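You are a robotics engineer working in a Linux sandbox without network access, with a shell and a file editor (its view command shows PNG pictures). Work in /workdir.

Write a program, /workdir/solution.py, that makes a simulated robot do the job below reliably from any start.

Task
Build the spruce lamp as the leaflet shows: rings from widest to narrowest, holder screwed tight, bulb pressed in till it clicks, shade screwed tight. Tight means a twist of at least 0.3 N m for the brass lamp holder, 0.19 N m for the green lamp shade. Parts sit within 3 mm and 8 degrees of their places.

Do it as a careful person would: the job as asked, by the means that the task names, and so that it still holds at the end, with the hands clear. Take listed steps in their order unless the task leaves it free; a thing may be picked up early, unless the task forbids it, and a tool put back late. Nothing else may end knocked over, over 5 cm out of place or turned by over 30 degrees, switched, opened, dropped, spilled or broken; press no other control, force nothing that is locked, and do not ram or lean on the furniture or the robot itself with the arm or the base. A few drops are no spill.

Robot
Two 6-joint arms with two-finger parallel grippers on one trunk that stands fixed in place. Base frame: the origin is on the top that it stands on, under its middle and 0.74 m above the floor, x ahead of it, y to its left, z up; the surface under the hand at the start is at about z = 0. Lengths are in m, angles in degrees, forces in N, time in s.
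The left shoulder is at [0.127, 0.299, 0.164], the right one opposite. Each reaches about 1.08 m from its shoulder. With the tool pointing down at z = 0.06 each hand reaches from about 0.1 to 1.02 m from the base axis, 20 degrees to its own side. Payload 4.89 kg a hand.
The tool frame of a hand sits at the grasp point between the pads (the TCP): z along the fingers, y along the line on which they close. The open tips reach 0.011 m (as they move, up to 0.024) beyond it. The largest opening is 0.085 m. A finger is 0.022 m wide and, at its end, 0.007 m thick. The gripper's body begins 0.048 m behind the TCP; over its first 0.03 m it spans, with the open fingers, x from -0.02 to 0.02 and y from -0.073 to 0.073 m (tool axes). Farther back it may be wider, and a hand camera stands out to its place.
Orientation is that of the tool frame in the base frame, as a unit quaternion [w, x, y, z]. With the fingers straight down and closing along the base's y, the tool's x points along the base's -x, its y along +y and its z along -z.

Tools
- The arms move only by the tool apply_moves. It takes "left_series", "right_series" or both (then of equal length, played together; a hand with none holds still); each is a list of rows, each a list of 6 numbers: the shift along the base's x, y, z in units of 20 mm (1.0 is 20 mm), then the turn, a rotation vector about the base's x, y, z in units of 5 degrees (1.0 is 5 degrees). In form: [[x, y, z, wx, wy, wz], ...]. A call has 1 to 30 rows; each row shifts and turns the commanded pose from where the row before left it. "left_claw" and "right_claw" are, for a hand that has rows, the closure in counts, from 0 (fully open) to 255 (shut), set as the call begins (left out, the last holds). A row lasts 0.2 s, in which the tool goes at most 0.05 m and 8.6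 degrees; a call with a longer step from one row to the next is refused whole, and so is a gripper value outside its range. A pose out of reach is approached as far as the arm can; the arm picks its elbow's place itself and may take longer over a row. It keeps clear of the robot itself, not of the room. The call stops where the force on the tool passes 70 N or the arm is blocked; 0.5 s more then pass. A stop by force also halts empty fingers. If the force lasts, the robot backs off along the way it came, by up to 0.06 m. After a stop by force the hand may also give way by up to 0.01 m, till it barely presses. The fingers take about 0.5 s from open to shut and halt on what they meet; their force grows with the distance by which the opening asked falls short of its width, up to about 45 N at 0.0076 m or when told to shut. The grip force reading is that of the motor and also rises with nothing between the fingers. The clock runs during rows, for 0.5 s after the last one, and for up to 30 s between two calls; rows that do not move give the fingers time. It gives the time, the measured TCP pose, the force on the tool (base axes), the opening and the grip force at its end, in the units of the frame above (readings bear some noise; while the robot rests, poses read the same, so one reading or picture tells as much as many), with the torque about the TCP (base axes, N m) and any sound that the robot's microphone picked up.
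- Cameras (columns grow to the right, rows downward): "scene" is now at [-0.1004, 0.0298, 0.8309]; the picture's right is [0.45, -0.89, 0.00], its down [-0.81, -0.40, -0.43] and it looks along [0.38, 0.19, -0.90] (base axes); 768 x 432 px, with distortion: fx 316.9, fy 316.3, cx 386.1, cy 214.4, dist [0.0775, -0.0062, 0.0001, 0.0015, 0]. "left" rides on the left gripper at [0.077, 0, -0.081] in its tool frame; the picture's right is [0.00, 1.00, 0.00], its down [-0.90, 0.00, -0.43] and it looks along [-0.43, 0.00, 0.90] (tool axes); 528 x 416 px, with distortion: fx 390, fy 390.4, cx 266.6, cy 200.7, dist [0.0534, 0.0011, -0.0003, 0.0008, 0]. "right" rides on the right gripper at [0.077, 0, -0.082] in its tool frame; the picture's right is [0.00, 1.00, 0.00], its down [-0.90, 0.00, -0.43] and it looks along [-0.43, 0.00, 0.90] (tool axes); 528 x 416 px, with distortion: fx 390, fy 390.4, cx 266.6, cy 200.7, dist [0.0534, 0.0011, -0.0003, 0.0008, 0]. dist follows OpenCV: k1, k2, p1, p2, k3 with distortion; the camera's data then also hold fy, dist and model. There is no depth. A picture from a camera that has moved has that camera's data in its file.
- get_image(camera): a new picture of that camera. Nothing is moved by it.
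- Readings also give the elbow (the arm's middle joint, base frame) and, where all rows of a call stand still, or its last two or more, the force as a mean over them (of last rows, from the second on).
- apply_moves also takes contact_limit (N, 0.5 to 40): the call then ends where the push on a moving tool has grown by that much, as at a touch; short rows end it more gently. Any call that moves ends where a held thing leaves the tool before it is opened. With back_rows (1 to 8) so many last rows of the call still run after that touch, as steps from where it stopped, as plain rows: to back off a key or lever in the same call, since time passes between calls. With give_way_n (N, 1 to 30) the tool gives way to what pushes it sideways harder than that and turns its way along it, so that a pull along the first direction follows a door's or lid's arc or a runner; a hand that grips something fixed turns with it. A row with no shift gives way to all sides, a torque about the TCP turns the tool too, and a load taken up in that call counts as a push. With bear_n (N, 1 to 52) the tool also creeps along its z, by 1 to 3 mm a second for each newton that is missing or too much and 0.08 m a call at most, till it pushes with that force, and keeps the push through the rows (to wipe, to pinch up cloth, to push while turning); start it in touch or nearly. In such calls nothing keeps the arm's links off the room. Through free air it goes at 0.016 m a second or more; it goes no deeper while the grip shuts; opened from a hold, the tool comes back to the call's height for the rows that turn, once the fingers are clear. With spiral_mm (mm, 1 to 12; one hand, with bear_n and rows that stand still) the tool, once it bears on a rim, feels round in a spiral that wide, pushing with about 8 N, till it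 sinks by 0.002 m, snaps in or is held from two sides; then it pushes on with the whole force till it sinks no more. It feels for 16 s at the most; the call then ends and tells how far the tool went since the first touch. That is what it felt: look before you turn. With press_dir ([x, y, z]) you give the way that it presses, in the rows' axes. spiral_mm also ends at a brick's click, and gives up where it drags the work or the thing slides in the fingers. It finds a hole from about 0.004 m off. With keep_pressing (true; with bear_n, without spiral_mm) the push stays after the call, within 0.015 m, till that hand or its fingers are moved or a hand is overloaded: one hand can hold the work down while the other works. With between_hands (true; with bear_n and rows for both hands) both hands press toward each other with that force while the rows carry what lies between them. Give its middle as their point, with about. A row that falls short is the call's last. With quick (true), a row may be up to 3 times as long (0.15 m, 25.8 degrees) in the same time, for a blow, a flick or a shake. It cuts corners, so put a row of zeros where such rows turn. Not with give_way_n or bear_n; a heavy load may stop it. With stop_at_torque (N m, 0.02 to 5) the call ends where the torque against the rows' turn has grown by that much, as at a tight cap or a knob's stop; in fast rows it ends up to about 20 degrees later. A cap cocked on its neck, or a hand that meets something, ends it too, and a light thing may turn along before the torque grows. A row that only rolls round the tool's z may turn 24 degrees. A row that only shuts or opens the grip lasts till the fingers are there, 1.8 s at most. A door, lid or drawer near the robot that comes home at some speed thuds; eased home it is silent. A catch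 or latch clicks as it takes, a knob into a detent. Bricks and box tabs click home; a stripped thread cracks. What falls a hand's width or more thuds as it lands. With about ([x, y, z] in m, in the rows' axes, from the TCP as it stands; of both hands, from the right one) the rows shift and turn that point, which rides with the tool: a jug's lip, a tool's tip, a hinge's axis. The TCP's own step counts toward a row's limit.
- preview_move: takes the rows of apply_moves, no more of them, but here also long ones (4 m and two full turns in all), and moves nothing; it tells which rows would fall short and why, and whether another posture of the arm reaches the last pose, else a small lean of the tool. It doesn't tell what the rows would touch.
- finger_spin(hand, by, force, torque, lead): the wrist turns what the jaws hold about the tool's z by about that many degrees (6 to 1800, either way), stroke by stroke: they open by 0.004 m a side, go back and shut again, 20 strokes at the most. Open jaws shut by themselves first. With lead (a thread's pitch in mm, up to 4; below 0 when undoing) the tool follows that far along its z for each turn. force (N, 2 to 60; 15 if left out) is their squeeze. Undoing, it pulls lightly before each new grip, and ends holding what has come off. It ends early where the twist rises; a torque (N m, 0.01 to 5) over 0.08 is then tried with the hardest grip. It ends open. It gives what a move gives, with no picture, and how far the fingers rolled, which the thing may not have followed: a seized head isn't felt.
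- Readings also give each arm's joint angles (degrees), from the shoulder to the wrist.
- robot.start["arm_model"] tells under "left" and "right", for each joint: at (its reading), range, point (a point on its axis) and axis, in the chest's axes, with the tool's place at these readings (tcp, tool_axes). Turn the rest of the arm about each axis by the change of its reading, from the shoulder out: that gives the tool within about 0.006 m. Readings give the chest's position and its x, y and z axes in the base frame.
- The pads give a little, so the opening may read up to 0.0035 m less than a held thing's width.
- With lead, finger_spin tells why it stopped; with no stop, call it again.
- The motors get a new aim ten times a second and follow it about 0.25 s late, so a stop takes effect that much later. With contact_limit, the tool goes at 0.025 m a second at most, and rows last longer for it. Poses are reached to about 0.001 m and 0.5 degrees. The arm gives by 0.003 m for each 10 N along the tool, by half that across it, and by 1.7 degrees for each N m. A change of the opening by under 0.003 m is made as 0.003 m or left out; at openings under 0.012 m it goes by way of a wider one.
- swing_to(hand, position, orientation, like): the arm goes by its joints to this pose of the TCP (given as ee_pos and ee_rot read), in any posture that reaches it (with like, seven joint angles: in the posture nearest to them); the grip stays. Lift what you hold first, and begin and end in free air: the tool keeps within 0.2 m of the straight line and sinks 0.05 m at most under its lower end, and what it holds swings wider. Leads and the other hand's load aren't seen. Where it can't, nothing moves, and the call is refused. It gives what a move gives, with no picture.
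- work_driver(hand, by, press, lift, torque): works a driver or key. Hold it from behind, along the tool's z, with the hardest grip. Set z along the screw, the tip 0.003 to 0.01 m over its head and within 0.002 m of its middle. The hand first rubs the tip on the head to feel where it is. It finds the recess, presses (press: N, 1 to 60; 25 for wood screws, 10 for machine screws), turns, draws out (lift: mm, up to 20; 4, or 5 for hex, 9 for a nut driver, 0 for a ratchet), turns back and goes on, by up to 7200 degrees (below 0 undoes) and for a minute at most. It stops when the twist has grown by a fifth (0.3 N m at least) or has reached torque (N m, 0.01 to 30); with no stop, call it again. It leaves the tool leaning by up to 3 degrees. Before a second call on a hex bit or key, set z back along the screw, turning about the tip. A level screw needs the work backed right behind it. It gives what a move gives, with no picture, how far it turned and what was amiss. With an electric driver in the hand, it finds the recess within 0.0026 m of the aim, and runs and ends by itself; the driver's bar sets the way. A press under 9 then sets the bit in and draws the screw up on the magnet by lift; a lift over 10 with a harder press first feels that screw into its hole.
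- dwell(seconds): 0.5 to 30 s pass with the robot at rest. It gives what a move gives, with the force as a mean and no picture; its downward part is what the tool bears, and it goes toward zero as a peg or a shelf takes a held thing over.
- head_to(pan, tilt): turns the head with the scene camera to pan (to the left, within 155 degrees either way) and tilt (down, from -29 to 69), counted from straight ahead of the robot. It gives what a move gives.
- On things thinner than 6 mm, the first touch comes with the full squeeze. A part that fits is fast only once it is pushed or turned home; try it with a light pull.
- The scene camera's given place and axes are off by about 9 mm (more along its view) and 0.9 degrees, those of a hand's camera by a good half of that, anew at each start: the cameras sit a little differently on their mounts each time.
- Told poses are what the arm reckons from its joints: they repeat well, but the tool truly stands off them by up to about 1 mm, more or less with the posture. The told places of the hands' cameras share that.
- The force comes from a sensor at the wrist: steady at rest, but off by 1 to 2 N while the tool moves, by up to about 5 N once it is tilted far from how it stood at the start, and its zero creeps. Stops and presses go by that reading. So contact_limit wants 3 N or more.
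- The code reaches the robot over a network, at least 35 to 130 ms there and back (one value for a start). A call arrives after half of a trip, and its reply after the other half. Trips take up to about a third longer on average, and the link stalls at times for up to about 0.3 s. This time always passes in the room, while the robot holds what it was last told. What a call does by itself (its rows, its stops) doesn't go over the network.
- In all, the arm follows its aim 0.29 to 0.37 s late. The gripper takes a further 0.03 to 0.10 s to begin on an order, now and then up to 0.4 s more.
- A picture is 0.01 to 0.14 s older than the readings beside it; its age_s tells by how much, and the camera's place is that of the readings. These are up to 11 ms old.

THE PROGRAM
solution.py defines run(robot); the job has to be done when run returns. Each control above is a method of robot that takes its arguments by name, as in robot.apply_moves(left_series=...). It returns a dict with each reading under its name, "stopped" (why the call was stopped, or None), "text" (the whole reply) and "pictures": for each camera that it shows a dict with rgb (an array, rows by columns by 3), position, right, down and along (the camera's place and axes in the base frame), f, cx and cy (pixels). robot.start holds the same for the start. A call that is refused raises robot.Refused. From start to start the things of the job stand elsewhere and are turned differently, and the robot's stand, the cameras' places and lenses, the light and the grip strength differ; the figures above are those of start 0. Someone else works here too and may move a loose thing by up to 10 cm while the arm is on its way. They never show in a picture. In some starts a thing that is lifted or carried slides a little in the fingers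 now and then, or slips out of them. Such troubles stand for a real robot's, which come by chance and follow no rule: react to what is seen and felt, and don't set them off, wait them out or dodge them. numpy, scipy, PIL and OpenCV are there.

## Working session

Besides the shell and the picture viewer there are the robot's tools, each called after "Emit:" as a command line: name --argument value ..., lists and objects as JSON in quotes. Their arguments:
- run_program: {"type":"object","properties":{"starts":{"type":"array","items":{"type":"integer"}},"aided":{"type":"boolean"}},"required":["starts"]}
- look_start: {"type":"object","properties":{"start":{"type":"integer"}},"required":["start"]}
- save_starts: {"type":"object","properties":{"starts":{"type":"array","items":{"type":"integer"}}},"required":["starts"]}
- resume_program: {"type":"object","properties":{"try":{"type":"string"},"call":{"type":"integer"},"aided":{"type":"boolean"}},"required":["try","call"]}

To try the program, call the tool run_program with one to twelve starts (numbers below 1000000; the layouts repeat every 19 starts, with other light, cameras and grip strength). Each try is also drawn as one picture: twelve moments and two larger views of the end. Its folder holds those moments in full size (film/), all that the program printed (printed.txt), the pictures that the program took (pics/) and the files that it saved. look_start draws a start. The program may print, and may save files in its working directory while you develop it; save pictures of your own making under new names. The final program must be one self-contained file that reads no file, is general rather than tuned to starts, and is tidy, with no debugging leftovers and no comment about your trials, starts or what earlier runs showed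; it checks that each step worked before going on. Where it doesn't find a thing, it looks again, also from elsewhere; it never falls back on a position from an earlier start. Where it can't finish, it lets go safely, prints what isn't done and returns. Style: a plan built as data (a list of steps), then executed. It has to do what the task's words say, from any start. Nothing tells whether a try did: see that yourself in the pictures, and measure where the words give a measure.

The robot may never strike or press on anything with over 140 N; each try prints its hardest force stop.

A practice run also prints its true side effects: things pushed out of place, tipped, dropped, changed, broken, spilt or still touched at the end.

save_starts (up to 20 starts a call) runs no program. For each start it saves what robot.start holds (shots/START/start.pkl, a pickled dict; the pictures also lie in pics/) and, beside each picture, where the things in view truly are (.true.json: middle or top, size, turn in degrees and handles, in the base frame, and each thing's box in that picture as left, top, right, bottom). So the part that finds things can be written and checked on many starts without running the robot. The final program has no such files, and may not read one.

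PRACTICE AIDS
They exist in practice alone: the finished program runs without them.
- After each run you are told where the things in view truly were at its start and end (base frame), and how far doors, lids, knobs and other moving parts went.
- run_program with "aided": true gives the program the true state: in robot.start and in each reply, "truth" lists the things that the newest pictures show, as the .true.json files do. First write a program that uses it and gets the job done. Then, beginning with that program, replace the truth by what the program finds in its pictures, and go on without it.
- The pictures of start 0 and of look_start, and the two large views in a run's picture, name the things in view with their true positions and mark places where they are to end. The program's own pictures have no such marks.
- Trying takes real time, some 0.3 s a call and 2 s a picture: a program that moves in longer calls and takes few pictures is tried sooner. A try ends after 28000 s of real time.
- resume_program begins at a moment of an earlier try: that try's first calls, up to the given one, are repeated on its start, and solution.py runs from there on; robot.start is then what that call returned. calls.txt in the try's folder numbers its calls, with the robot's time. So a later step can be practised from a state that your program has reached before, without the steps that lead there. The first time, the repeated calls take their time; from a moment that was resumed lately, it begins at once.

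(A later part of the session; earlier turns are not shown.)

```bash
cd /workdir && cat src/h_planning.py
```

```text
# ----------------------------------------------------------------------------- choosing grasps

PAD_HALF_WIDTH, PAD_LENGTH = 0.011, 0.034
RELEASE_MARGIN = 0.014
STANDOFF = 0.08
AWKWARD = 4.5


@dataclass
class Grip:
    """A part in the fingers: its kind, where it is in the tool frame, and the width at which it is held."""

    kind: Kind
    thing: Sighting
    width: float

    def tool_pose(self, centre, yaw, tilt=0):
        """The tool's pose that puts the part's middle at a point, with its axis this far from upright."""
        axes = pointing_down(yaw)
        axis = axes @ self.thing.axis
        axes = turn(np.cross(axis, Z) + 1e-9 * Y, angle_between(axis, Z) - tilt) @ axes
        return pose(centre - axes @ self.thing.centre, axes)


@dataclass
class Goal:
    """Where a part is lowered: its middle goes from `entry` straight down to between two heights."""

    entry: np.ndarray
    lowest: float
    highest: float
    tilt: float = 0.0


@dataclass
class Grasp:
    """A way to take a part: with which hand, the tool's pose, the opening on the way in, and the grip it gives."""

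    hand: str
    place: np.ndarray
    opening: float
    grip: Grip


def backed_off(T, distance):
    return shifted(T, -distance * T[:3, 2])


def goal_on_lamp(cell, kind):
    entry = cell.on_post(cell.lamp_top() + kind.shape.half + 0.006)
    if kind in RINGS:
        return Goal(entry, kind.seat + 0.0015, max(kind.seat + 0.004, POST_TOP - 0.016))
    if kind is BULB:
        return Goal(entry, kind.seat + 0.001, kind.seat + 0.005)
    return Goal(entry, kind.seat + 0.003, kind.seat + 0.008)


def goals_on_board(cell, kind):
    """Free places in good reach of the left hand, for the part as near upright as will do; the bulb is laid flat."""
    spots = plane_grid(cell.board, 0.48, 0.16, 0.02).reshape(-1, 3)
    others = cell.solids(without=kind.shape)[2:]
    room = np.minimum(np.min([solid.distance(spots) for solid in others], axis=0), 0.09)
    reach = np.linalg.norm((spots - SHOULDER["left"])[:, :2], axis=1)
    merit = np.where((reach > 0.25) & (room > kind.shape.radius + 0.015), room - 0.1 * np.abs(reach - 0.36), -1)
    chosen = []
    while merit.max() > -1 and len(chosen) < 4:
        chosen.append(spots[merit.argmax()])
        merit[np.linalg.norm(spots - chosen[-1], axis=1) < 0.07] = -1
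    for tilt in (90,) if kind is BULB else (0, 25, 50, 70, 90):
        rest = BOARD_TOP + (kind.shape.corners @ [np.sin(np.radians(tilt)), -np.cos(np.radians(tilt))]).max()
        for spot in chosen:
            yield Goal(np.r_[spot[:2], rest + 0.03], rest, rest + 0.004, tilt)


def ways_down(arm, grip, goal, margin=0.001):
    """Headings of the hand with which a part can be lowered to a goal, each with the height at which it is let go."""
    solids = arm.cell.solids(without=grip.kind.shape)
    balls = np.vstack([hand_balls(grip.width), hand_balls(grip.width + RELEASE_MARGIN)])
    heights = np.arange(goal.lowest, goal.highest + 0.001, 0.002)
    entries = [(yaw, grip.tool_pose(goal.entry, yaw, goal.tilt)) for yaw in range(0, 360, 15)]
    postures = [(joints_for(arm.hand, T), yaw, T) for yaw, T in entries]
    postures = [entry for entry in postures if entry[0] is not None and abs(entry[0][5]) < 150]
    for joints, yaw, T in sorted(postures, key=lambda entry: np.abs(entry[0] - arm.joints).sum()
                                 + 3 * abs(entry[0][4] - 90) + 0.5 * abs(entry[0][5])):
        ends = [shifted(T, (height - goal.entry[2]) * Z) for height in heights]
        free = np.flatnonzero(clearance(np.array([carried(end, balls) for end in ends]), solids) > margin)
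        if free.size and all(arm.fits(joints_for(arm.hand, place), balls, solids, margin) for place in
                             (T, shifted(T, 0.03 * Z), ends[free[0]], backed_off(ends[free[0]], 0.06))):
            yield yaw, heights[free[0]]


def grasp_directions(kind, thing):
    """Tool axes that suit a part, each with a cost, the width held and the line along which the pads touch.

    A bulb that lies against something may also be taken by its collar, by its tip or from end to end.
    """
    def along(low, high):
        return thing.centre + np.linspace(low, high, 17)[:, None] * thing.axis

    level = unit(np.cross(thing.axis, Z) + 1e-9 * X)
    bands = [(0, kind.band)] + [(AWKWARD, (-0.014, -0.008)), (AWKWARD, (0.009, 0.015))] * (kind is BULB)
    for around in range(0, 360, 15):
        across = turn(thing.axis, around) @ level
        for pitch in range(-130, 131, 10):
            z = turn(across, pitch) @ -thing.axis
            for extra, band in bands:
                cost = extra or 0.5 * (pitch != 0) + abs(pitch) / 60 + 0.5 * (pitch < -25)
                yield np.c_[np.cross(across, z), across, z], cost, kind.width, along(*band)
        for skew in (0, 15, -15, 30, -30) * (kind is BULB):
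            y = turn(across, skew) @ thing.axis
            width = np.ptp(thing.rims[:, :3] @ y)
            end = thing.centre + np.linspace(-0.004, 0.004, 17)[:, None] * across
            for y in (y, -y):
                yield np.c_[np.cross(y, across), y, across], AWKWARD + 0.5 + abs(skew) / 30, width, end


def place_fingers(axes, width, line, thing, solids):
    """The best depth, sideways offset and opening for one direction of the tool: (cost, pose, opening) or None."""
    tip = tip_reach(width)
    spots = np.array([[x, 0, tip - bite] for bite in (0.003, 0.005, 0.007, 0.01, 0.014)
                      for x in (0, 0.003, -0.003, 0.006, -0.006)])
    origins = line.mean(0) - spots @ axes.T
    touch = (line - origins[:, None]) @ axes
    covered = ((np.abs(touch[..., 0]) < PAD_HALF_WIDTH - 0.0015) & (touch[..., 2] < tip - 0.001)
               & (touch[..., 2] > tip - PAD_LENGTH)).mean(1)
    costs = 2 * np.maximum(0.75 - covered, 0) + 40 * np.abs(spots[:, 0]) + 0.1 * ramp(tip - spots[:, 2], 0.01, 0)

    def gaps(balls, others, lift=0.0):
        return clearance(carried(pose(lift * Z, axes), balls) + np.c_[origins, 0 * costs][:, None], others)

    closed, best = gaps(hand_balls(width), solids), None
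    for spare, extra in ((0.016, 0), (0.01, 0.3), (0.006, 0.7)):
        balls = hand_balls(width + spare)
        swept = np.vstack([balls] + [balls[::3] - [0, 0, back, 0] for back in (0.012, 0.03, 0.055)])
        total = costs + extra + 0.8 * ramp(gaps(balls, solids, 0.006), 0.008, 0.002)
        total[np.minimum(closed, gaps(swept, solids + [thing.solid])) < 0.002] = np.inf
        k = total.argmin()
        if total[k] < (best[0] if best else np.inf):
            best = total[k], pose(origins[k], axes), width + spare
        if best and best[0] < costs.min() + 0.3:
            break
    return best


def grasps(cell, hand, kind):
    """The grasps that a hand can make of a loose part, the best first."""
    arm, thing = cell.arms[hand], cell.loose[kind.shape]
    solids = cell.solids(without=kind.shape)
    near = [solid for solid in solids if solid.distance(thing.centre) < 0.2]
    queue = []
    for axes, cost, width, line in grasp_directions(kind, thing):
        lean = angle_between(axes[:, 2], -Z)
        joints = joints_for(hand, pose(thing.centre, axes)) if lean < 66 else None
        if joints is not None:
            tried = sum(angle_between(axes[:, 0], other[:3, 0]) < 25 for other in cell.failed_grasps)
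            queue.append((cost + (lean / 40) ** 2 + tried + abs(joints[5]) / 1000, len(queue), axes, width, line, None))
    heapq.heapify(queue)
    while queue:
        cost, number, axes, width, line, placed = heapq.heappop(queue)
        if placed:
            place, opening = placed
            yield cost, Grasp(hand, place, opening, Grip(kind, thing.moved(np.linalg.inv(place)), width))
            continue
        balls = hand_balls(width + 0.016)
        if arm.fits(joints_for(hand, backed_off(pose(thing.centre, axes), STANDOFF)), balls, solids, 0.003):
            best = place_fingers(axes, width, line, thing, near)
            if best and all(arm.fits(joints_for(hand, T), balls, [TABLE], -1) for T in
                            (best[1], backed_off(best[1], STANDOFF), shifted(best[1], 0.06 * Z))):
                heapq.heappush(queue, (cost + best[0], number, axes, width, line, best[1:]))


def serves(cell, grasp, goal):
    return any(ways_down(cell.arms[grasp.hand], grasp.grip, goal, 0.0025))


def grasps_for_mounting(cell, kind):
    """The grasps from which the left hand can put a part on the lamp."""
    good = (grasp for cost, grasp in islice(grasps(cell, "left", kind), 40) if cost < AWKWARD)
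    return (grasp for grasp in good if serves(cell, grasp, goal_on_lamp(cell, kind)))


def grasps_for_moving(cell, kind):
    """The grasps with which either hand can bring a part into a better place or turn it over."""
    ranked = sorted([(cost + 1.5 * (hand == "right"), grasp) for hand in SIDE
                     for cost, grasp in islice(grasps(cell, hand, kind), 40)], key=lambda entry: entry[0])
    untried = {number: grasp for number, (_, grasp) in enumerate(ranked)}
    for goal in goals_on_board(cell, kind):
        for number in list(untried):
            if serves(cell, untried[number], goal):
                yield untried.pop(number)
```

```bash
cd /workdir && cat src/i_skills.py src/j_plan.py
```

```text
# ----------------------------------------------------------------------------- handling the parts

TOUCH = 6.0
LIFT = 0.06
DOWNWARD = [0, 0, -1]


def approach(cell, candidates):
    """Brings a hand before the first of these grasps that it can get to; returns that grasp, or None."""
    for grasp in candidates:
        arm = cell.use(grasp.hand)
        if abs(arm.opening - grasp.opening) > 0.002:
            arm.set_opening(grasp.opening)
        onward = [backed_off(grasp.place, STANDOFF / 2), grasp.place, shifted(grasp.place, LIFT * Z)]
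        poses = arm.route(backed_off(grasp.place, STANDOFF), onward)
        if poses:
            arm.go(*poses)
            return grasp
    return None


def measure_grip(arm, view):
    """Notes how the held part sits in the fingers, if a picture shows that plainly.

    One picture says little about depth, so a part is taken to have slid only downward unless that fits much worse.
    """
    believed = arm.held.thing.moved(view.tool)

    def refit(slide, swing, shift, tilt):
        trial = Sighting(believed.shape, believed.centre - slide * Z, turn(view.tool[:3, 1], swing) @ believed.axis)
        return fit(trial, [view], (0.005, 0.003, 0.002, 0.0015, 0.001, 0.001), shift, tilt, held=True)

    slid = [refit(slide, 0, (0.0004, 0.0004, 0.002), 1.5) for slide in (0, 0.004, 0.008)]
    swung = [refit(slide, swing, 0.004, 20) for slide in (0, 0.006) for swing in (0, 15, -15)]
    merits = [thing.score + bonus for thing, bonus in zip(slid + swung, [0.1, 0.08, 0.08] + [0] * 6)]
    if max(merits) > GOOD_SCORE:
        arm.held.thing = (slid + swung)[np.argmax(merits)].moved(np.linalg.inv(view.tool))


def close_on(arm, kind, width):
    arm.set_opening(0)
    if abs(arm.opening + 0.0008 - width) > 0.003:
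        raise Setback(f"the fingers closed to {arm.opening:.4f} m, which is not the width of {kind.name}")


def pick(cell, grasp):
    """Takes the loose part that the hand has approached and lifts it; returns the arm that holds it."""
    arm, kind = cell.arms[grasp.hand], grasp.grip.kind
    thing = cell.loose[kind.shape]
    cell.failed_grasps.append(grasp.place)
    if grasp.hand == "left":
        again = fit(thing, [arm.look()], shift=0.002, tilt=5)
        if again.score < FAINT_SCORE or np.linalg.norm(again.centre - thing.centre) > 0.005:
            raise Setback(f"{kind.name} is no longer where it was seen")
    arm.go(grasp.place, step=0.005, contact_limit=TOUCH)
    close_on(arm, kind, grasp.grip.width)
    del cell.loose[kind.shape]
    arm.held, arm.picked_at = Grip(kind, thing.moved(np.linalg.inv(arm.pose)), grasp.grip.width), grasp.place
    arm.held.thing.centre[1] = 0
    arm.go(shifted(grasp.place, LIFT * Z), step=0.015)
    if grasp.hand == "left":
        measure_grip(arm, arm.look())
    cell.failed_grasps.clear()
    return arm


def release(arm):
    arm.let_go(arm.held.width + RELEASE_MARGIN)
    arm.go(backed_off(arm.aim, 0.06), step=0.015)


def ways_to_put_down(arm):
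    """Upper and lower tool poses that put the held part on a free place; last, back where it was taken."""
    for goal in goals_on_board(arm.cell, arm.held.kind):
        for yaw, height in ways_down(arm, arm.held, goal):
            entry = arm.held.tool_pose(goal.entry, yaw, goal.tilt)
            yield entry, shifted(entry, (height - 0.001 - goal.entry[2]) * Z)
    yield shifted(arm.picked_at, LIFT * Z), arm.picked_at


def set_down(arm):
    for entry, end in ways_to_put_down(arm):
        poses = arm.route(entry, [end, backed_off(end, 0.06)])
        if poses:
            arm.go(*poses)
            arm.follow([end], step=0.003, contact_limit=TOUCH)
            return release(arm)
    raise Setback(f"there is no place to put {arm.held.kind.name} down")


def roll_clear(cell, thing):
    """Rolls a lying part away from what it lies against, under the finger tips; returns whether there was room to."""
    arm, solids = cell.use("left"), cell.solids(without=thing.shape)
    across = unit(np.cross(thing.axis, Z))
    away = max((across, -across), key=lambda way: clearance(thing.moved(pose(0.015 * way)).rims, solids))
    arm.set_opening(0)
    for x in (away, -away):
        top = thing.centre + 0.005 * away + (thing.shape.radius + tip_reach(0)) * Z
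        start = pose(top, np.c_[x, np.cross(x, Z), -Z])
        ends = [start, shifted(start, 0.012 * away)]
        free = all(arm.fits(joints_for("left", T), arm.balls, solids, 0.001) for T in ends)
        poses = free and arm.route(backed_off(start, STANDOFF), ends)
        if poses:
            arm.go(*poses)
            arm.go(backed_off(start, 0.002), step=0.005, contact_limit=TOUCH)
            arm.send([STILL] * 5 + [row(0.001 * away)] * 12, bear_n=3)
            arm.go(backed_off(arm.aim, STANDOFF), step=0.01)
            return True
    return False


def rearrange(cell, kind):
    """Brings a part that lies awkwardly into a better place; where no hand can get at it, a close neighbour."""
    thing = cell.loose[kind.shape]
    gaps = {other: cell.loose[other.shape].solid.distance(thing.centre) for other in KIT if other.shape in cell.loose}
    for other in sorted(gaps, key=gaps.get):
        grasp = gaps[other] < 0.08 and approach(cell, grasps_for_moving(cell, other))
        if grasp:
            return set_down(pick(cell, grasp))
    if abs(thing.axis[2]) > 0.5 or not roll_clear(cell, thing):
        raise Setback(f"no hand can get at {kind.name}")


def fetch(cell, kind):
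    """Gets a part into the left hand, held so that it can be mounted."""
    for _ in range(4):
        if kind.shape not in cell.loose:
            cell.survey(wide=True)
        if kind.shape not in cell.loose:
            raise Setback(f"{kind.name} is not found")
        grasp = approach(cell, grasps_for_mounting(cell, kind))
        if grasp:
            return pick(cell, grasp)
        rearrange(cell, kind)
        cell.survey()
    raise Setback(f"{kind.name} does not come to lie well")


def look_past_part(arm, axes):
    """Measures the held part and the top of the lamp in one picture."""
    cell = arm.cell
    for distance in (0.13, 0.16, 0.2, 0.25):
        in_sight = np.array([0.077, 0, -0.08]) + distance * turn(Y, -13) @ Z
        T = pose(cell.on_post(min(cell.lamp_top(), HOLDER.seat + HOLDER.shape.half)) - axes @ in_sight, axes)
        poses = arm.fits(joints_for(arm.hand, T), arm.balls, cell.solids(), 0.012) and arm.route(T)
        if poses:
            arm.go(*poses)
            view = arm.look()
            cell.sight_lamp([view], 0.001)
            return measure_grip(arm, view)


def lower_onto_lamp(arm):
    """Lines the held part up over the lamp and lowers it as far as it goes by itself or the hand has room."""
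    cell, grip = arm.cell, arm.held
    goal = goal_on_lamp(cell, grip.kind)

    def plan():
        for yaw, height in ways_down(arm, grip, goal):
            return grip.tool_pose(cell.on_post(goal.entry[2]), yaw), height
        raise Setback(f"{grip.kind.name} sits too awkwardly in the fingers")

    def short_by():
        return apply(arm.pose, grip.thing.centre)[2] - goal.highest

    look_past_part(arm, plan()[0][:3, :3])
    arm.travel(shifted(plan()[0], 0.02 * Z))
    measure_grip(arm, arm.look())
    entry, height = plan()
    if np.linalg.norm(difference(arm.aim, entry)[1]) > 10:
        arm.travel(shifted(entry, 0.02 * Z))
    arm.go(entry, step=0.005, contact_limit=TOUCH)
    way = goal.entry[2] - height
    steps = [shifted(entry, -depth * Z) for depth in [*np.arange(0.002, min(way, 0.013), 0.002), way]]
    if arm.follow(steps, step=0.004, contact_limit=TOUCH) and short_by() > 0.002:
        arm.send([STILL] * 2, bear_n=8, spiral_mm=4, press_dir=DOWNWARD)
    if short_by() > 0.002:
        raise Setback(f"{grip.kind.name} catches {short_by():.3f} m short of its place")


def clicked(cell):
    return "snap" in cell.sounds or "click" in cell.sounds


def press_till_click(arm):
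    """Pushes down in small steps till the click is heard, and takes the push off again."""
    start, rest, pushes = arm.aim, arm.reading("force")[2], [0]
    while not clicked(arm.cell) and pushes[-1] < 46 and len(pushes) <= 20:
        arm.send([row(-0.001 * Z), STILL])
        pushes.append(arm.reading("force")[2] - rest)
    arm.go(start)
    if not clicked(arm.cell) and max(pushes) < TOUCH:
        raise Setback("nothing resists the push on the bulb")


def hover_over_lamp(cell, aside=0.0):
    """Brings the left hand, pointing down, over the lamp or this far back from it."""
    arm = cell.use("left")
    places = [pose(cell.on_post(cell.lamp_top() + 0.07) - aside * heading(yaw), pointing_down(yaw))
              for yaw in range(0, 360, 15)]
    for T in sorted(places, key=lambda T: np.linalg.norm(difference(arm.aim, T)[1])):
        joints = joints_for("left", T)
        near = arm.fits(joints, arm.balls, cell.solids(), 0.01) and abs(joints[5] - arm.joints[5]) < 200
        poses = near and arm.route(T)
        if poses:
            arm.go(*poses)
            return arm
    raise Setback("the hand cannot get over the lamp")


def sight_on_lamp(cell, kind, view):
    """Where a part sits on the lamp, or None if it is not seen there."""
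    trials = [Sighting(kind.shape, cell.on_post(kind.seat + rise), Z) for rise in (0, 0.0045)]
    thing = max([fit(trial, [view], shift=(0.0005, 0.0005, 0.003), tilt=1) for trial in trials],
                key=lambda thing: thing.score)
    return thing if thing.score > FAINT_SCORE and abs(thing.centre[2] - kind.seat - 0.002) < 0.006 else None


def is_on_lamp(cell, kind):
    """Looks whether a part sits on the lamp, and keeps the list of built parts up to date."""
    if kind not in cell.built:
        cell.built.append(kind)
    if kind in RINGS:
        top = stack_top(hover_over_lamp(cell, 0.06).look(), cell.post)
        there = abs(top - kind.seat - kind.shape.half) < 0.006
    else:
        there = sight_on_lamp(cell, kind, hover_over_lamp(cell).look()) is not None
    if not there:
        cell.built.remove(kind)
    return there


# ----------------------------------------------------------------------------- screwing


def free_rolls(arm, T, opening):
    """The widest range of the wrist's last joint, from its greater end, in which the hand is free at a pose."""
    joints, rolls = joints_for(arm.hand, T), np.arange(165, -166, -15)
    free = [joints is not None and arm.fits(np.r_[joints[:5], roll], hand_balls(opening), arm.cell.solids(), -0.002)
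            for roll in rolls]
    runs = ndimage.label(free)[0]
    rolls = rolls[runs == np.bincount(runs, free).argmax()]
    if not any(free) or len(rolls) < 4:
        raise Setback("the hand has no room to turn over the lamp")
    return rolls[0], rolls[-1]


def roll_rows(degrees, pace):
    count = int(abs(degrees) / pace) + 1
    return [row(spin=degrees / count * Z)] * count


def grip_point(cell, kind):
    """Where the tool stands to turn a part on the lamp."""
    return cell.on_post(kind.seat + kind.band[0] + (0.008 if kind is SHADE else 0.002) + tip_reach(kind.width))


def take_hold(arm, kind, roll):
    """Rolls the open hand to this angle of the wrist and closes it on a part that sits on the lamp."""
    arm.send(roll_rows(roll - arm.joints[5], 22) + [STILL])
    upright = pointing_down(np.degrees(np.arctan2(-arm.aim[1, 0], -arm.aim[0, 0])))
    arm.go(pose(grip_point(arm.cell, kind), upright), step=0.005, contact_limit=TOUCH)
    close_on(arm, kind, kind.width)


def turn_stroke(arm, last, slack, wanted):
    """Turns the held part till the wrist is at `last`: briskly while it runs free, then in small steps.

    Returns whether the twist has reached what is wanted, in two steps running.
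    """
    twist = arm.reading("ft_torque")[2] - slack
    free_steps = 0 if twist > 0.1 else 12
    for _ in range(150):
        if arm.joints[5] < last + 3:
            break
        if free_steps >= 12:
            arm.send(roll_rows(last - arm.joints[5], 12), bear_n=3, stop_at_torque=0.12)
            free_steps = 0
            continue
        arm.send([row(spin=-3 * Z)])
        before, twist = twist, arm.reading("ft_torque")[2] - slack
        if min(before, twist) > wanted:
            return True
        free_steps = free_steps + 1 if twist < 0.08 else 0
    return False


# ----------------------------------------------------------------------------- the steps


def get_ready(cell):
    """Raises both hands, then finds the board and everything on it."""
    for arm in cell.arms.values():
        arm.go(shifted(arm.aim, max(0.35 - arm.aim[2, 3], 0) * Z))
    cell.find_loose(cell.map_bench())


def put_on(cell, kind):
    """Puts a part on the lamp, unless it is there already; the bulb is pushed home before it is let go."""
    if kind.shape not in cell.loose and is_on_lamp(cell, kind):
        return
    arm = fetch(cell, kind)
    cell.sounds = ""
    lower_onto_lamp(arm)
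    if kind is BULB:
        press_till_click(arm)
    release(arm)
    if not is_on_lamp(cell, kind):
        raise Setback(f"{kind.name} is not seen in its place")


def press_home(cell):
    """Presses the bulb with the finger tips, unless it has clicked already."""
    if not clicked(cell):
        put_on(cell, BULB)
        arm = hover_over_lamp(cell)
        arm.set_opening(0)
        touching = pose(cell.on_post(cell.lamp_top() + tip_reach(0)), arm.aim[:3, :3])
        arm.follow([touching], step=0.003, contact_limit=TOUCH)
        press_till_click(arm)
        arm.go(backed_off(arm.aim, 0.05))
    if not clicked(cell):
        raise Setback("the bulb does not click")


def screw_tight(cell, kind, twist):
    """Screws a part down in strokes of the wrist, to half as much again as the twist asked.

    One that binds early and still stands high has a crossed thread; it is turned back out for the next attempt.
    """
    put_on(cell, kind)
    arm, opening = hover_over_lamp(cell), kind.width + RELEASE_MARGIN
    arm.set_opening(opening)
    first, last = free_rolls(arm, pose(grip_point(cell, kind), arm.aim[:3, :3]), opening)
    slack, turned, tight = arm.reading("ft_torque")[2], 0.0, False
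    for _ in range(int(1800 / (first - last)) + 2):
        take_hold(arm, kind, first)
        tight = turn_stroke(arm, last, slack, 1.5 * twist)
        turned += first - arm.joints[5]
        arm.set_opening(opening)
        if tight:
            break
    arm.go(backed_off(arm.aim, 0.06), step=0.015)
    thing = sight_on_lamp(cell, kind, hover_over_lamp(cell).look())
    if thing is None or not tight:
        raise Setback(f"{kind.name} does not come tight")
    if turned < 540 and thing.centre[2] > kind.seat + 0.0025:
        for _ in range(int(turned / (first - last)) + 1):
            take_hold(arm, kind, last)
            arm.send(roll_rows(first - last, 12), bear_n=3)
            arm.set_opening(opening)
        raise Setback(f"{kind.name} binds before it is down")


def stand_clear(cell):
    for arm in cell.arms.values():
        arm.park()


def make_safe(cell):
    """Puts down what is held, loosens any other grip and gently takes the hands off everything."""
    for arm in cell.arms.values():
        if arm.held:
            centre = apply(arm.pose, arm.held.thing.centre)
            threaded = np.linalg.norm(centre[:2] - cell.post) < 0.01
            rise = max(goal_on_lamp(cell, arm.held.kind).entry[2] - centre[2], 0) * threaded + 0.02
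            if arm.follow([shifted(arm.aim, rise * Z)], step=0.005, contact_limit=15) and threaded:
                release(arm)
            else:
                set_down(arm)
        elif clearance(carried(arm.pose, arm.balls), cell.solids()) < 0.02 or arm.pose[2, 3] < 0.12:
            if arm.reading("grasp_force") > 5:
                arm.set_opening(arm.opening + 0.012)
            arm.follow([backed_off(arm.aim, 0.06)], step=0.005, contact_limit=15)


# ----------------------------------------------------------------------------- the plan

ATTEMPTS = 6
PLAN = [
    ("find the parts", get_ready),
    *[(f"put {ring.name} on the post", put_on, ring) for ring in RINGS],
    ("put the holder on the post", put_on, HOLDER),
    ("screw the holder tight", screw_tight, HOLDER, 0.3),
    ("put the bulb in the holder", put_on, BULB),
    ("press the bulb in till it clicks", press_home),
    ("put the shade on the holder", put_on, SHADE),
    ("screw the shade tight", screw_tight, SHADE, 0.19),
    ("take the hands away", stand_clear),
]


def carry_out(cell, name, action, *arguments):
    """Does one step. After a setback it makes things safe, looks over the bench again and tries anew."""
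    for attempt in range(ATTEMPTS):
        try:
            if attempt:
                make_safe(cell)
            if attempt and cell.post is not None:
                cell.survey()
            action(cell, *arguments)
            return True
        except (Setback, cell.robot.Refused) as trouble:
            print(f"{name}: {trouble}")
    return False


def run(robot):
    cell = Cell(robot)
    for number, step in enumerate(PLAN):
        if not carry_out(cell, *step):
            print("Not done:", "; ".join(name for name, *_ in PLAN[number:]))
            try:
                make_safe(cell)
                stand_clear(cell)
            except (Setback, robot.Refused) as trouble:
                print(f"while clearing the hands: {trouble}")
            return
    print("The lamp is built.")
```

```bash
cd /workdir && cat src/c_camera.py src/d_parts.py
```

```text
# ----------------------------------------------------------------------------- pictures

WOOD_TINT = np.array([0.285, 0, -0.25])


def ramp(x, zero, one):
    return np.clip((x - zero) / (one - zero), 0, 1)


def sample(image, pixels):
    """Values of an image at a two-dimensional array of pixels."""
    return cv2.remap(image, pixels.astype(np.float32), None, cv2.INTER_LINEAR, borderMode=cv2.BORDER_REPLICATE)


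def white_balance(views):
    """Channel gains that give the wooden table its known tint."""
    logs = np.log(np.vstack([cv2.blur(view.rgb, (5, 5))[::4, ::4].reshape(-1, 3) for view in views]) + 4.0)
    tint = logs - logs[:, 1:2]
    wood = (np.abs(tint - WOOD_TINT).max(1) < 0.15) & (np.abs(logs[:, 1] - np.log(130)) < 0.35)
    return np.exp(WOOD_TINT - np.median(tint[wood], 0)) if wood.sum() > 200 else np.ones(3)


def paler_than_mat(g, b, green):
    """Where a picture shows the shade: green that is lighter or yellower than the mat, or lies inside a light rim."""
    yellowness = cv2.GaussianBlur((g - b) / (g + 26), (0, 0), 1.3)
    mat = green > 0.9
    usual, level = (np.median(yellowness[mat]), np.median(g[mat])) if mat.mean() > 0.15 else (0.048, 90)
    yellower = ramp(yellowness - np.clip(usual, 0.038, 0.056), 0.008, 0.024) * ramp(g / level, 0.7, 0.95)
    ridge = ramp(g / cv2.morphologyEx(g, cv2.MORPH_OPEN, np.ones((13, 13))), 1.15, 1.35)
    pale = np.maximum(ridge * np.maximum(green, ramp(g, 170, 200)),
                      green * np.maximum(yellower, ramp(g / level, 1.25, 1.5)))
    return np.maximum(pale, ndimage.binary_erosion(ndimage.binary_fill_holes(pale > 0.5))).astype(np.float32)


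class View:
    """A picture with its camera. `tool` is the hand's pose and `blockers` are balls that may hide things."""

    def __init__(self, picture, tool=None, opening=None, blockers=np.zeros((0, 4))):
        axes = np.array([picture["right"], picture["down"], picture["along"]]).T
        self.told = self.place = pose(picture["position"], Rotation.from_matrix(axes).as_matrix())
        self.rgb = np.asarray(picture["rgb"])
        self.focal = np.array([picture["f"], picture.get("fy", picture["f"])])
        self.middle = np.array([picture["cx"], picture["cy"]])
        self.lens = np.array(picture.get("dist", np.zeros(5)), float)
        self.tool, self.opening, self.blockers = tool, opening, blockers
        self.colours = self.shading = self.free_range = None

    def develop(self, fault, gains):
        """Corrects the camera's pose and colours, and works out the maps that the finders use."""
        self.place = self.told @ fault
        image = self.rgb.astype(np.float32) * gains.astype(np.float32)
        self.shading = np.sqrt(cv2.GaussianBlur(image, (0, 0), 0.7) + 10)
        r, g, b = np.moveaxis(cv2.GaussianBlur(image, (0, 0), 0.9) + 4, -1, 0)
        red, blue = np.log(r / g), np.log(b / g)
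        glare = ramp(g, 170, 235)
        yellow = ramp(blue + 0.9 * red - 0.08 * glare, -0.1, -0.24) * ramp(red, -0.02, 0.06) * ramp(g, 15, 30)
        warm = ramp(red - blue + 0.16 * glare, 0.28, 0.44)
        green = ramp(g - r, 3, 10) * ramp(blue, 0.15, 0.05)
        white = (1 - warm) * ramp(red, -0.1, -0.04) * ramp(g, 45, 70)
        disc = cv2.getStructuringElement(cv2.MORPH_ELLIPSE, (5, 5))
        white, yellow = [cv2.morphologyEx(mask, cv2.MORPH_OPEN, disc) for mask in (white, yellow)]
        self.colours = dict(white=white, yellow=yellow, wood=warm * (1 - yellow), green=green,
                            pale=paler_than_mat(g, b, green) * (1 - white) * (1 - warm),
                            bulb=cv2.morphologyEx(np.maximum(white, yellow), cv2.MORPH_CLOSE, disc),
                            black=ramp(g, 85, 65) * (1 - green) * (1 - warm))
        self.free_range = self.range_to_blockers()
        return self

    def range_to_blockers(self):
        """For each pixel, how far its ray goes before it meets a blocker or a finger."""
        height, width = self.rgb.shape[:2]
        coarse = np.mgrid[2:height:4, 2:width:4][::-1]
        rays = self.bearings(coarse.reshape(2, -1).T) @ self.place[:3, :3].T
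        offsets = self.blockers[:, :3] - self.eye
        along = rays @ offsets.T
        room = self.blockers[:, 3] ** 2 - (offsets ** 2).sum(1) + along ** 2
        ranges = np.where((room > 0) & (along > 0), along - np.sqrt(np.abs(room)), 9).min(1, initial=9)
        ranges = cv2.resize(ranges.reshape(coarse.shape[1:]).astype(np.float32), (width, height),
                            interpolation=cv2.INTER_NEAREST)
        if self.tool is not None:
            tip = tip_reach(self.opening)
            for side in (-1, 1):
                corners = [[x, side * (self.opening / 2 + y), tip + z] for x in (-0.0125, 0.0125)
                           for y, z in ((-0.001, 0.001), (0.009, 0.001), (0.022, -0.02), (0.024, -0.05), (0, -0.05))]
                hull = cv2.convexHull(self.project(apply(self.tool, corners)).round().astype(np.int32))
                cv2.fillConvexPoly(ranges, hull, 0)
        return ranges

    @property
    def eye(self):
        return self.place[:3, 3]

    def project(self, points):
        """Pixels of points; those behind the camera or far off its axis land far outside the picture."""
        local = (np.asarray(points) - self.eye) @ self.place[:3, :3]
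        depth = np.maximum(local[..., 2], 0.25 * np.hypot(local[..., 0], local[..., 1]) + 1e-9)
        x, y = local[..., 0] / depth, local[..., 1] / depth
        k1, k2, p1, p2 = self.lens[:4]
        r2 = np.minimum(x * x + y * y, 3)
        bend = 1 + k1 * r2 + k2 * r2 * r2
        bent = np.stack([x * bend + 2 * p1 * x * y + p2 * (r2 + 2 * x * x),
                         y * bend + 2 * p2 * x * y + p1 * (r2 + 2 * y * y)], -1)
        return bent * self.focal + self.middle

    def bearings(self, pixels):
        """Unit rays through pixels, in the camera's axes."""
        flat = ((np.asarray(pixels, float) - self.middle) / self.focal).reshape(-1, 1, 2)
        flat = cv2.undistortPoints(flat, np.eye(3), self.lens).reshape(-1, 2)
        return unit(np.c_[flat, np.ones(len(flat))])

    def sees(self, points, pixels=None, held=False):
        """Which points lie inside the picture with nothing known in front; of a held thing, those off the pads."""
        pixels = self.project(points) if pixels is None else pixels
        limit = np.array(self.rgb.shape[1::-1]) - 3
        inside = np.all((pixels >= 2) & (pixels <= limit), axis=-1)
        if held:
            return inside & (np.abs((points - self.tool[:3, 3]) @ self.tool[:3, 1]) < self.opening / 2 - 0.001)
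        cells = np.clip(pixels, 0, limit).astype(int)
        return inside & (np.linalg.norm(points - self.eye, axis=-1) < self.free_range[cells[..., 1], cells[..., 0]])


def plane_grid(frame, length, width, step):
    """Points that cover a rectangle in the x-y plane of a frame."""
    u, v = np.meshgrid(np.arange(-length / 2, length / 2, step), np.arange(-width / 2, width / 2, step))
    return apply(frame, np.stack([u, v, np.zeros_like(u)], -1))


def colour_votes(views, grid, colours, least_views=1):
    """For each colour, the share of the views that show it at each point of a grid."""
    votes, count = np.zeros((len(colours), *grid.shape[:2])), np.zeros(grid.shape[:2])
    for view in views:
        pixels = view.project(grid)
        seen = view.sees(grid, pixels)
        count += seen
        votes += [sample(view.colours[colour], pixels) * seen for colour in colours]
    return votes / np.maximum(count, least_views)


def feature_matches(views):
    """Rows of (view, other view, bearing, other bearing, on wood) for features that two views share."""
    detector = cv2.SIFT_create(1500, contrastThreshold=0.006, edgeThreshold=15)
    found, rows = [], []
    for view in views:
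        mask = cv2.erode(np.uint8(view.free_range > 1), np.ones((25, 25)))
        keys, marks = detector.detectAndCompute(cv2.cvtColor(view.rgb, cv2.COLOR_RGB2GRAY), mask)
        pixels = np.array([key.pt for key in keys] or [[0, 0]]) - 0.25
        wood = sample(cv2.blur(view.colours["wood"], (9, 9)), pixels[None])[0] > 0.7
        found.append((view.bearings(pixels), marks if len(keys) > 1 else None, wood))
    for i, (bearings, marks, wood) in enumerate(found):
        for j, (other_bearings, other_marks, _) in enumerate(found[:i]):
            if marks is not None and other_marks is not None:
                rows += [(i, j, *bearings[a.queryIdx], *other_bearings[a.trainIdx], wood[a.queryIdx])
                         for a, b in cv2.BFMatcher().knnMatch(marks, other_marks, k=2) if a.distance < 0.8 * b.distance]
    return np.array(rows).reshape(-1, 9)


def calibrate(views):
    """The error of a hand camera's told pose, from features in several views, and those features' places.

    Rays to a feature must meet, and rays to the table's grain must meet at the table's height.
    """
    matches = feature_matches(views)
    told = np.array([view.told for view in views])
    first, second, wood = matches[:, 0].astype(int), matches[:, 1].astype(int), matches[:, 8] > 0

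    def fault(x):
        return pose(x[:3] / 1000, Rotation.from_rotvec(x[3:], degrees=True).as_matrix())

    def misses(x):
        places = told @ fault(x)
        (a, da), (b, db) = [(places[k, :3, 3], np.einsum("nij,nj->ni", places[k, :3, :3], matches[:, c:c + 3]))
                            for k, c in ((first, 2), (second, 5))]
        normal = np.cross(da, db)
        square = (normal ** 2).sum(1) + 1e-9
        points = a + da * ((np.cross(b - a, db) * normal).sum(1) / square)[:, None]
        on_table = (a - da * a[:, 2:] / da[:, 2:]) - (b - db * b[:, 2:] / db[:, 2:])
        return 1000 * on_table[:, :2], 1000 * ((b - a) * normal).sum(1) / np.sqrt(square), points

    x = np.zeros(6)
    for gate, scale in ((40, 5), (8, 1.5), (2.5, 0.5)):
        on_table, apart, points = misses(x)
        grain = wood & (np.linalg.norm(on_table, axis=1) < gate) & (points[:, 2] < 0.02)
        free = ~wood & (np.abs(apart) < gate) & (np.abs(points[:, 2] - 0.14) < 0.16)

        def residuals(guess):
            on_table, apart, _ = misses(guess)
            return np.r_[on_table[grain].ravel(), apart[free], guess * [0.06, 0.06, 0.06, 0.6, 0.6, 0.6]]

        x = least_squares(residuals, x, loss="cauchy", f_scale=scale).x
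    if grain.sum() < 40:
        raise Setback("too little of the table's grain is seen to calibrate the hand camera")
    return fault(x), misses(x)[2][free]


# ----------------------------------------------------------------------------- the parts and their outlines


class Shape:
    """A turned part. `outline` is its half section in mm, as (radius, height, how plainly that edge shows).

    It runs anticlockwise from the lower inner corner; heights count from the part's middle.
    """

    CELL = 0.00025

    def __init__(self, colour, outline):
        self.colour = colour
        self.corners = np.array(outline, float)[:, :2] / 1000
        self.plainness = np.array(outline, float)[:, 2]
        self.radius, self.half = self.corners.max(0)
        size = (int(2 * self.half / self.CELL) + 17, int(self.radius / self.CELL) + 9)
        section = cv2.fillPoly(np.zeros(size, np.uint8), [self.cells(*self.corners.T).T.astype(np.int32)], 1)
        self.section = cv2.erode(section, np.ones((3, 3))) > 0
        self.known_edges = {}

    def cells(self, radius, height):
        return np.round(np.array([radius, height + self.half + 8 * self.CELL]) / self.CELL).astype(int)

    def blocks(self, points, directions, steps):
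        """Whether the material is met at these distances along rays from points."""
        way = points[:, None] + directions[:, None] * steps[:, None]
        columns, rows = self.cells(np.hypot(way[..., 0], way[..., 1]), way[..., 2])
        height, width = self.section.shape
        return self.section[np.clip(rows, 0, height - 1), np.clip(columns, 0, width - 1)].any(1)

    def edges(self, elevation, distance):
        """Points, tangents, weights and is-it-the-silhouette of the edges seen from an eye in the x-z plane."""
        key = (round(elevation / 3), round(np.log(distance) * 5))
        if key not in self.known_edges:
            self.known_edges[key] = self.trace(turn(Y, -3 * key[0])[:, 0] * np.exp(key[1] / 5))
        return self.known_edges[key]

    def trace(self, eye):
        points, tangents, weights = [], [], []
        for (r, h), (r1, h1), plain in zip(self.corners, np.roll(self.corners, -1, 0), self.plainness):
            if r > 0:
                around = np.linspace(0, 2 * np.pi, int(np.clip(2000 * r, 20, 55)), endpoint=False)
                points += [np.c_[r * np.cos(around), r * np.sin(around), np.full(len(around), h)]]
                tangents += [np.c_[-np.sin(around), np.cos(around), 0 * around]]
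                weights += [np.full(len(around), plain)]
            cosine = (r + (r1 - r) * (eye[2] - h) / (h1 - h)) / (eye[0] + 1e-9) if h1 > h else 1
            if abs(cosine) < 1:
                count = int(np.clip((h1 - h) / 0.002, 2, 14))
                for sine in np.array([-1, 1]) * np.sqrt(1 - cosine ** 2):
                    a, b = np.array([[r * cosine, r * sine, h], [r1 * cosine, r1 * sine, h1]])
                    points += [np.linspace(a, b, 2 * count + 1)[1::2]]
                    tangents += [np.tile(unit(b - a), (count, 1))]
                    weights += [np.zeros(count)]
        points, tangents, weights = np.vstack(points), np.vstack(tangents), np.concatenate(weights)
        rays = unit(eye - points)
        across = np.cross(tangents, rays)
        steps = np.arange(0.0006, 2 * np.hypot(self.radius, self.half), 0.0008)
        ahead, behind = [self.blocks(points + side * 0.0009 * unit(across), rays, np.r_[-steps, steps])
                         for side in (1, -1)]
        outer = ahead != behind
        tangents[ahead] *= -1
        weights = np.where(outer, np.maximum(weights, 1), weights)
        keep = ~self.blocks(points, rays, steps) & (weights > 0) & (np.linalg.norm(across, axis=1) > 0.15)
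        return points[keep], tangents[keep], weights[keep], outer[keep]


@dataclass(eq=False)
class Kind:
    """A part of the kit: its shape, the width and heights at which it is held, and its middle's height when built."""

    name: str
    shape: Shape
    width: float
    band: tuple
    seat: float


def ring_shape(diameter):
    r = 500 * diameter
    return Shape("white", [(5.2, -8, 2), (r, -8, 1), (r - 2.4, 0, 0), (r, 0, 0), (r - 2.4, 8, 0.7), (5.2, 8, 2)])


BOARD_SIZE, BOARD_TOP = (0.6, 0.26), 0.012
FOOT_SIZE, FOOT_TOP, JIG_TOP, POST_TOP = (0.09, 0.09), 0.034, 0.02, 0.144
RINGS = [Kind(f"ring {k + 1}", ring_shape(diameter), diameter, (-0.008, 0.008), FOOT_TOP + 0.008 + 0.016 * k)
         for k, diameter in enumerate((0.059, 0.0525, 0.046, 0.0395, 0.033, 0.0265))]
HOLDER = Kind("the holder", Shape("yellow", [
    (5, -14, 1), (14, -14, 0), (14, -11.8, 0), (19.7, -11.8, 0.5), (19.9, -0.7, 0.7), (14.2, -0.7, 0.3),
    (13.8, 14, 1.5), (5.9, 14, 1.5), (5.9, 4, 0), (0, 4, 0), (0, 0, 0), (5, 0, 0)]), 0.04, (-0.012, 0), 0.144)
GLASS_OUTLINE = [(9, -4.7, 1), (9, 15.3, 0), (6.5, 18, 0), (2, 20.3, 0), (0, 21, 0)]
GLASS = Shape("yellow", [(0, -4.7, 0), *GLASS_OUTLINE])
BULB = Kind("the bulb", Shape("bulb", [
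    (0, -21, 0), (4, -21, 1), (4, -13, 0), (9, -13, 1), *GLASS_OUTLINE]), 0.018, (-0.006, 0.016), 0.17)
SHADE = Kind("the shade", Shape("pale", [
    (15, -30, 0.5), (20.3, -30, 0.5), (28, -15.5, 0), (28, 30, 1.5), (25.2, 30, 1.5), (25.2, -14, 0), (18, -22, 0),
    (15, -22, 0)]), 0.056, (-0.006, 0.03), 0.174)
STAND = Shape("black", [(5, -4, 0), (12, -4, 0), (12, 4, 1), (5, 4, 0.5)])
POST_END = Shape("yellow", [(0, -6, 0), (5, -6, 0), (5, 5, 0), (4.3, 6, 1), (0, 6, 0)])


@dataclass
class Sighting:
    """Where a shape lies: its middle, the direction of its upper end, and how well the pictures agree (0 to 1)."""

    shape: Shape
    centre: np.ndarray
    axis: np.ndarray
    score: float = 0.0

    @property
    def solid(self):
        return Cylinder(self.centre, self.axis, self.shape.radius, self.shape.half)

    @property
    def rims(self):
        """Points on all its round edges, as balls without size."""
        circle = np.array([heading(angle) for angle in range(0, 360, 15)])
        points = np.vstack([r * circle + h * Z for r, h in self.shape.corners])
        return np.c_[apply(pose(self.centre, frame_about(self.axis)), points), np.zeros(len(points))]

    def moved(self, T):
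        return Sighting(self.shape, apply(T, self.centre), T[:3, :3] @ self.axis, self.score)


def edge_evidence(view, thing, reach, held):
    """Searches a picture across a thing's predicted edges, up to `reach` metres to either side.

    Returns the edge points, the direction in which each can be measured, how far off each was found,
    its weight, and the agreement of the whole outline; or None where too little of it is in view.
    """
    toward = view.eye - thing.centre
    distance = np.linalg.norm(toward)
    sideways = unit(np.cross(thing.axis, toward) + 1e-9 * frame_about(thing.axis)[:, 0])
    axes = np.c_[np.cross(sideways, thing.axis), sideways, thing.axis]
    points, tangents, weights, outer = thing.shape.edges(90 - angle_between(thing.axis, toward), distance)
    points = points @ axes.T + thing.centre
    across = unit(np.cross(tangents @ axes.T, view.eye - points))
    pixels, beside = view.project(np.array([points, points + 0.001 * across]))
    seen = view.sees(points, pixels, held)
    if seen.mean() < (0.3 if held else 0.45) or not (seen & outer).any():
        return None
    points, across, pixels, weights, outer = [a[seen] for a in (points, across, pixels, weights, outer)]
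    normal = beside[seen] - pixels
    per_metre = 1000 * np.linalg.norm(normal, axis=1)
    span = max(reach * per_metre.mean(), 2)
    stride = max(span / 12, 0.7)
    steps = stride * np.arange(-int(span / stride) - 2, int(span / stride) + 3)
    way = pixels[:, None] + steps[:, None] * unit(normal)[:, None]
    shading, colour = sample(view.shading, way), sample(view.colours[thing.shape.colour], way)
    change = (shading[:, 2:] - shading[:, :-2]) / 2
    tint = change - change.mean(-1, keepdims=True)
    strength = np.sqrt(change.mean(-1) ** 2 + 4 * (tint ** 2).sum(-1))
    fall = (colour[:, :-2] - colour[:, 2:]) / 2
    strength = np.where(outer[:, None], np.maximum(strength * (0.4 + np.clip(5 * fall, -0.3, 0.6)), 0), strength)
    best = (np.sqrt(strength) * np.exp(-0.5 * (steps[1:-1] / span) ** 2))[:, 1:-1].argmax(1) + 1
    before, peak, after = [strength[np.arange(len(best)), best + k] for k in (-1, 0, 1)]
    nudge = np.clip(0.5 * (after - before) / np.maximum(2 * peak - before - after, 1e-6), -1, 1)
    found = steps[1:-1][best] + stride * nudge
    clear = ramp(peak, 0.03, 0.2) * (peak >= np.maximum(before, after))
    slack = np.maximum(0.0008 * per_metre, 1)
    agreement = np.average(clear / (1 + (found / slack) ** 2), weights=weights)
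    aside = np.array([[-1], [1]]) * (1.5 + 0.001 * per_metre.mean())
    probes = pixels[outer, None] + aside * unit(normal)[outer, None]
    inside, outside = sample(view.colours[thing.shape.colour], probes).mean(0)
    return points, across, found / per_metre, weights * clear, per_metre.mean(), (agreement + inside - outside) / 2


def fit(thing, views, reaches=(0.004, 0.003, 0.002, 0.0015, 0.0015), shift=0.02, tilt=60.0, held=False):
    """Moves a thing till its edges lie on those in the views.

    `shift` (along the base's axes) and `tilt` say how far it may be off where it is believed to be.
    """
    start, pivots = thing, frame_about(thing.axis).T[:2]
    prior = 1 / np.r_[np.broadcast_to(shift, 3), np.radians([tilt, tilt])] ** 2
    x = np.zeros(5)
    for reach in reaches:
        normal, right, scores = np.diag(prior), -prior * x, []
        for view in views:
            evidence = edge_evidence(view, thing, reach, held)
            if evidence is None:
                continue
            points, across, off, weights, per_metre, score = evidence
            slopes = np.c_[across, np.cross(points - thing.centre, across) @ pivots.T]
            noise = np.hypot(0.7 / per_metre, 0.0003)
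            weights = weights / (1 + (off / max(reach / 2, noise)) ** 2) * 20 / len(off) / noise ** 2
            normal, right = normal + slopes.T * weights @ slopes, right + slopes.T @ (weights * off)
            scores.append(score)
        if not scores:
            return Sighting(start.shape, start.centre, start.axis, 0.0)
        x = x + np.linalg.solve(normal, right)
        thing = Sighting(start.shape, start.centre + x[:3],
                         Rotation.from_rotvec(x[3:] @ pivots).apply(start.axis), float(np.mean(scores)))
    return thing
```

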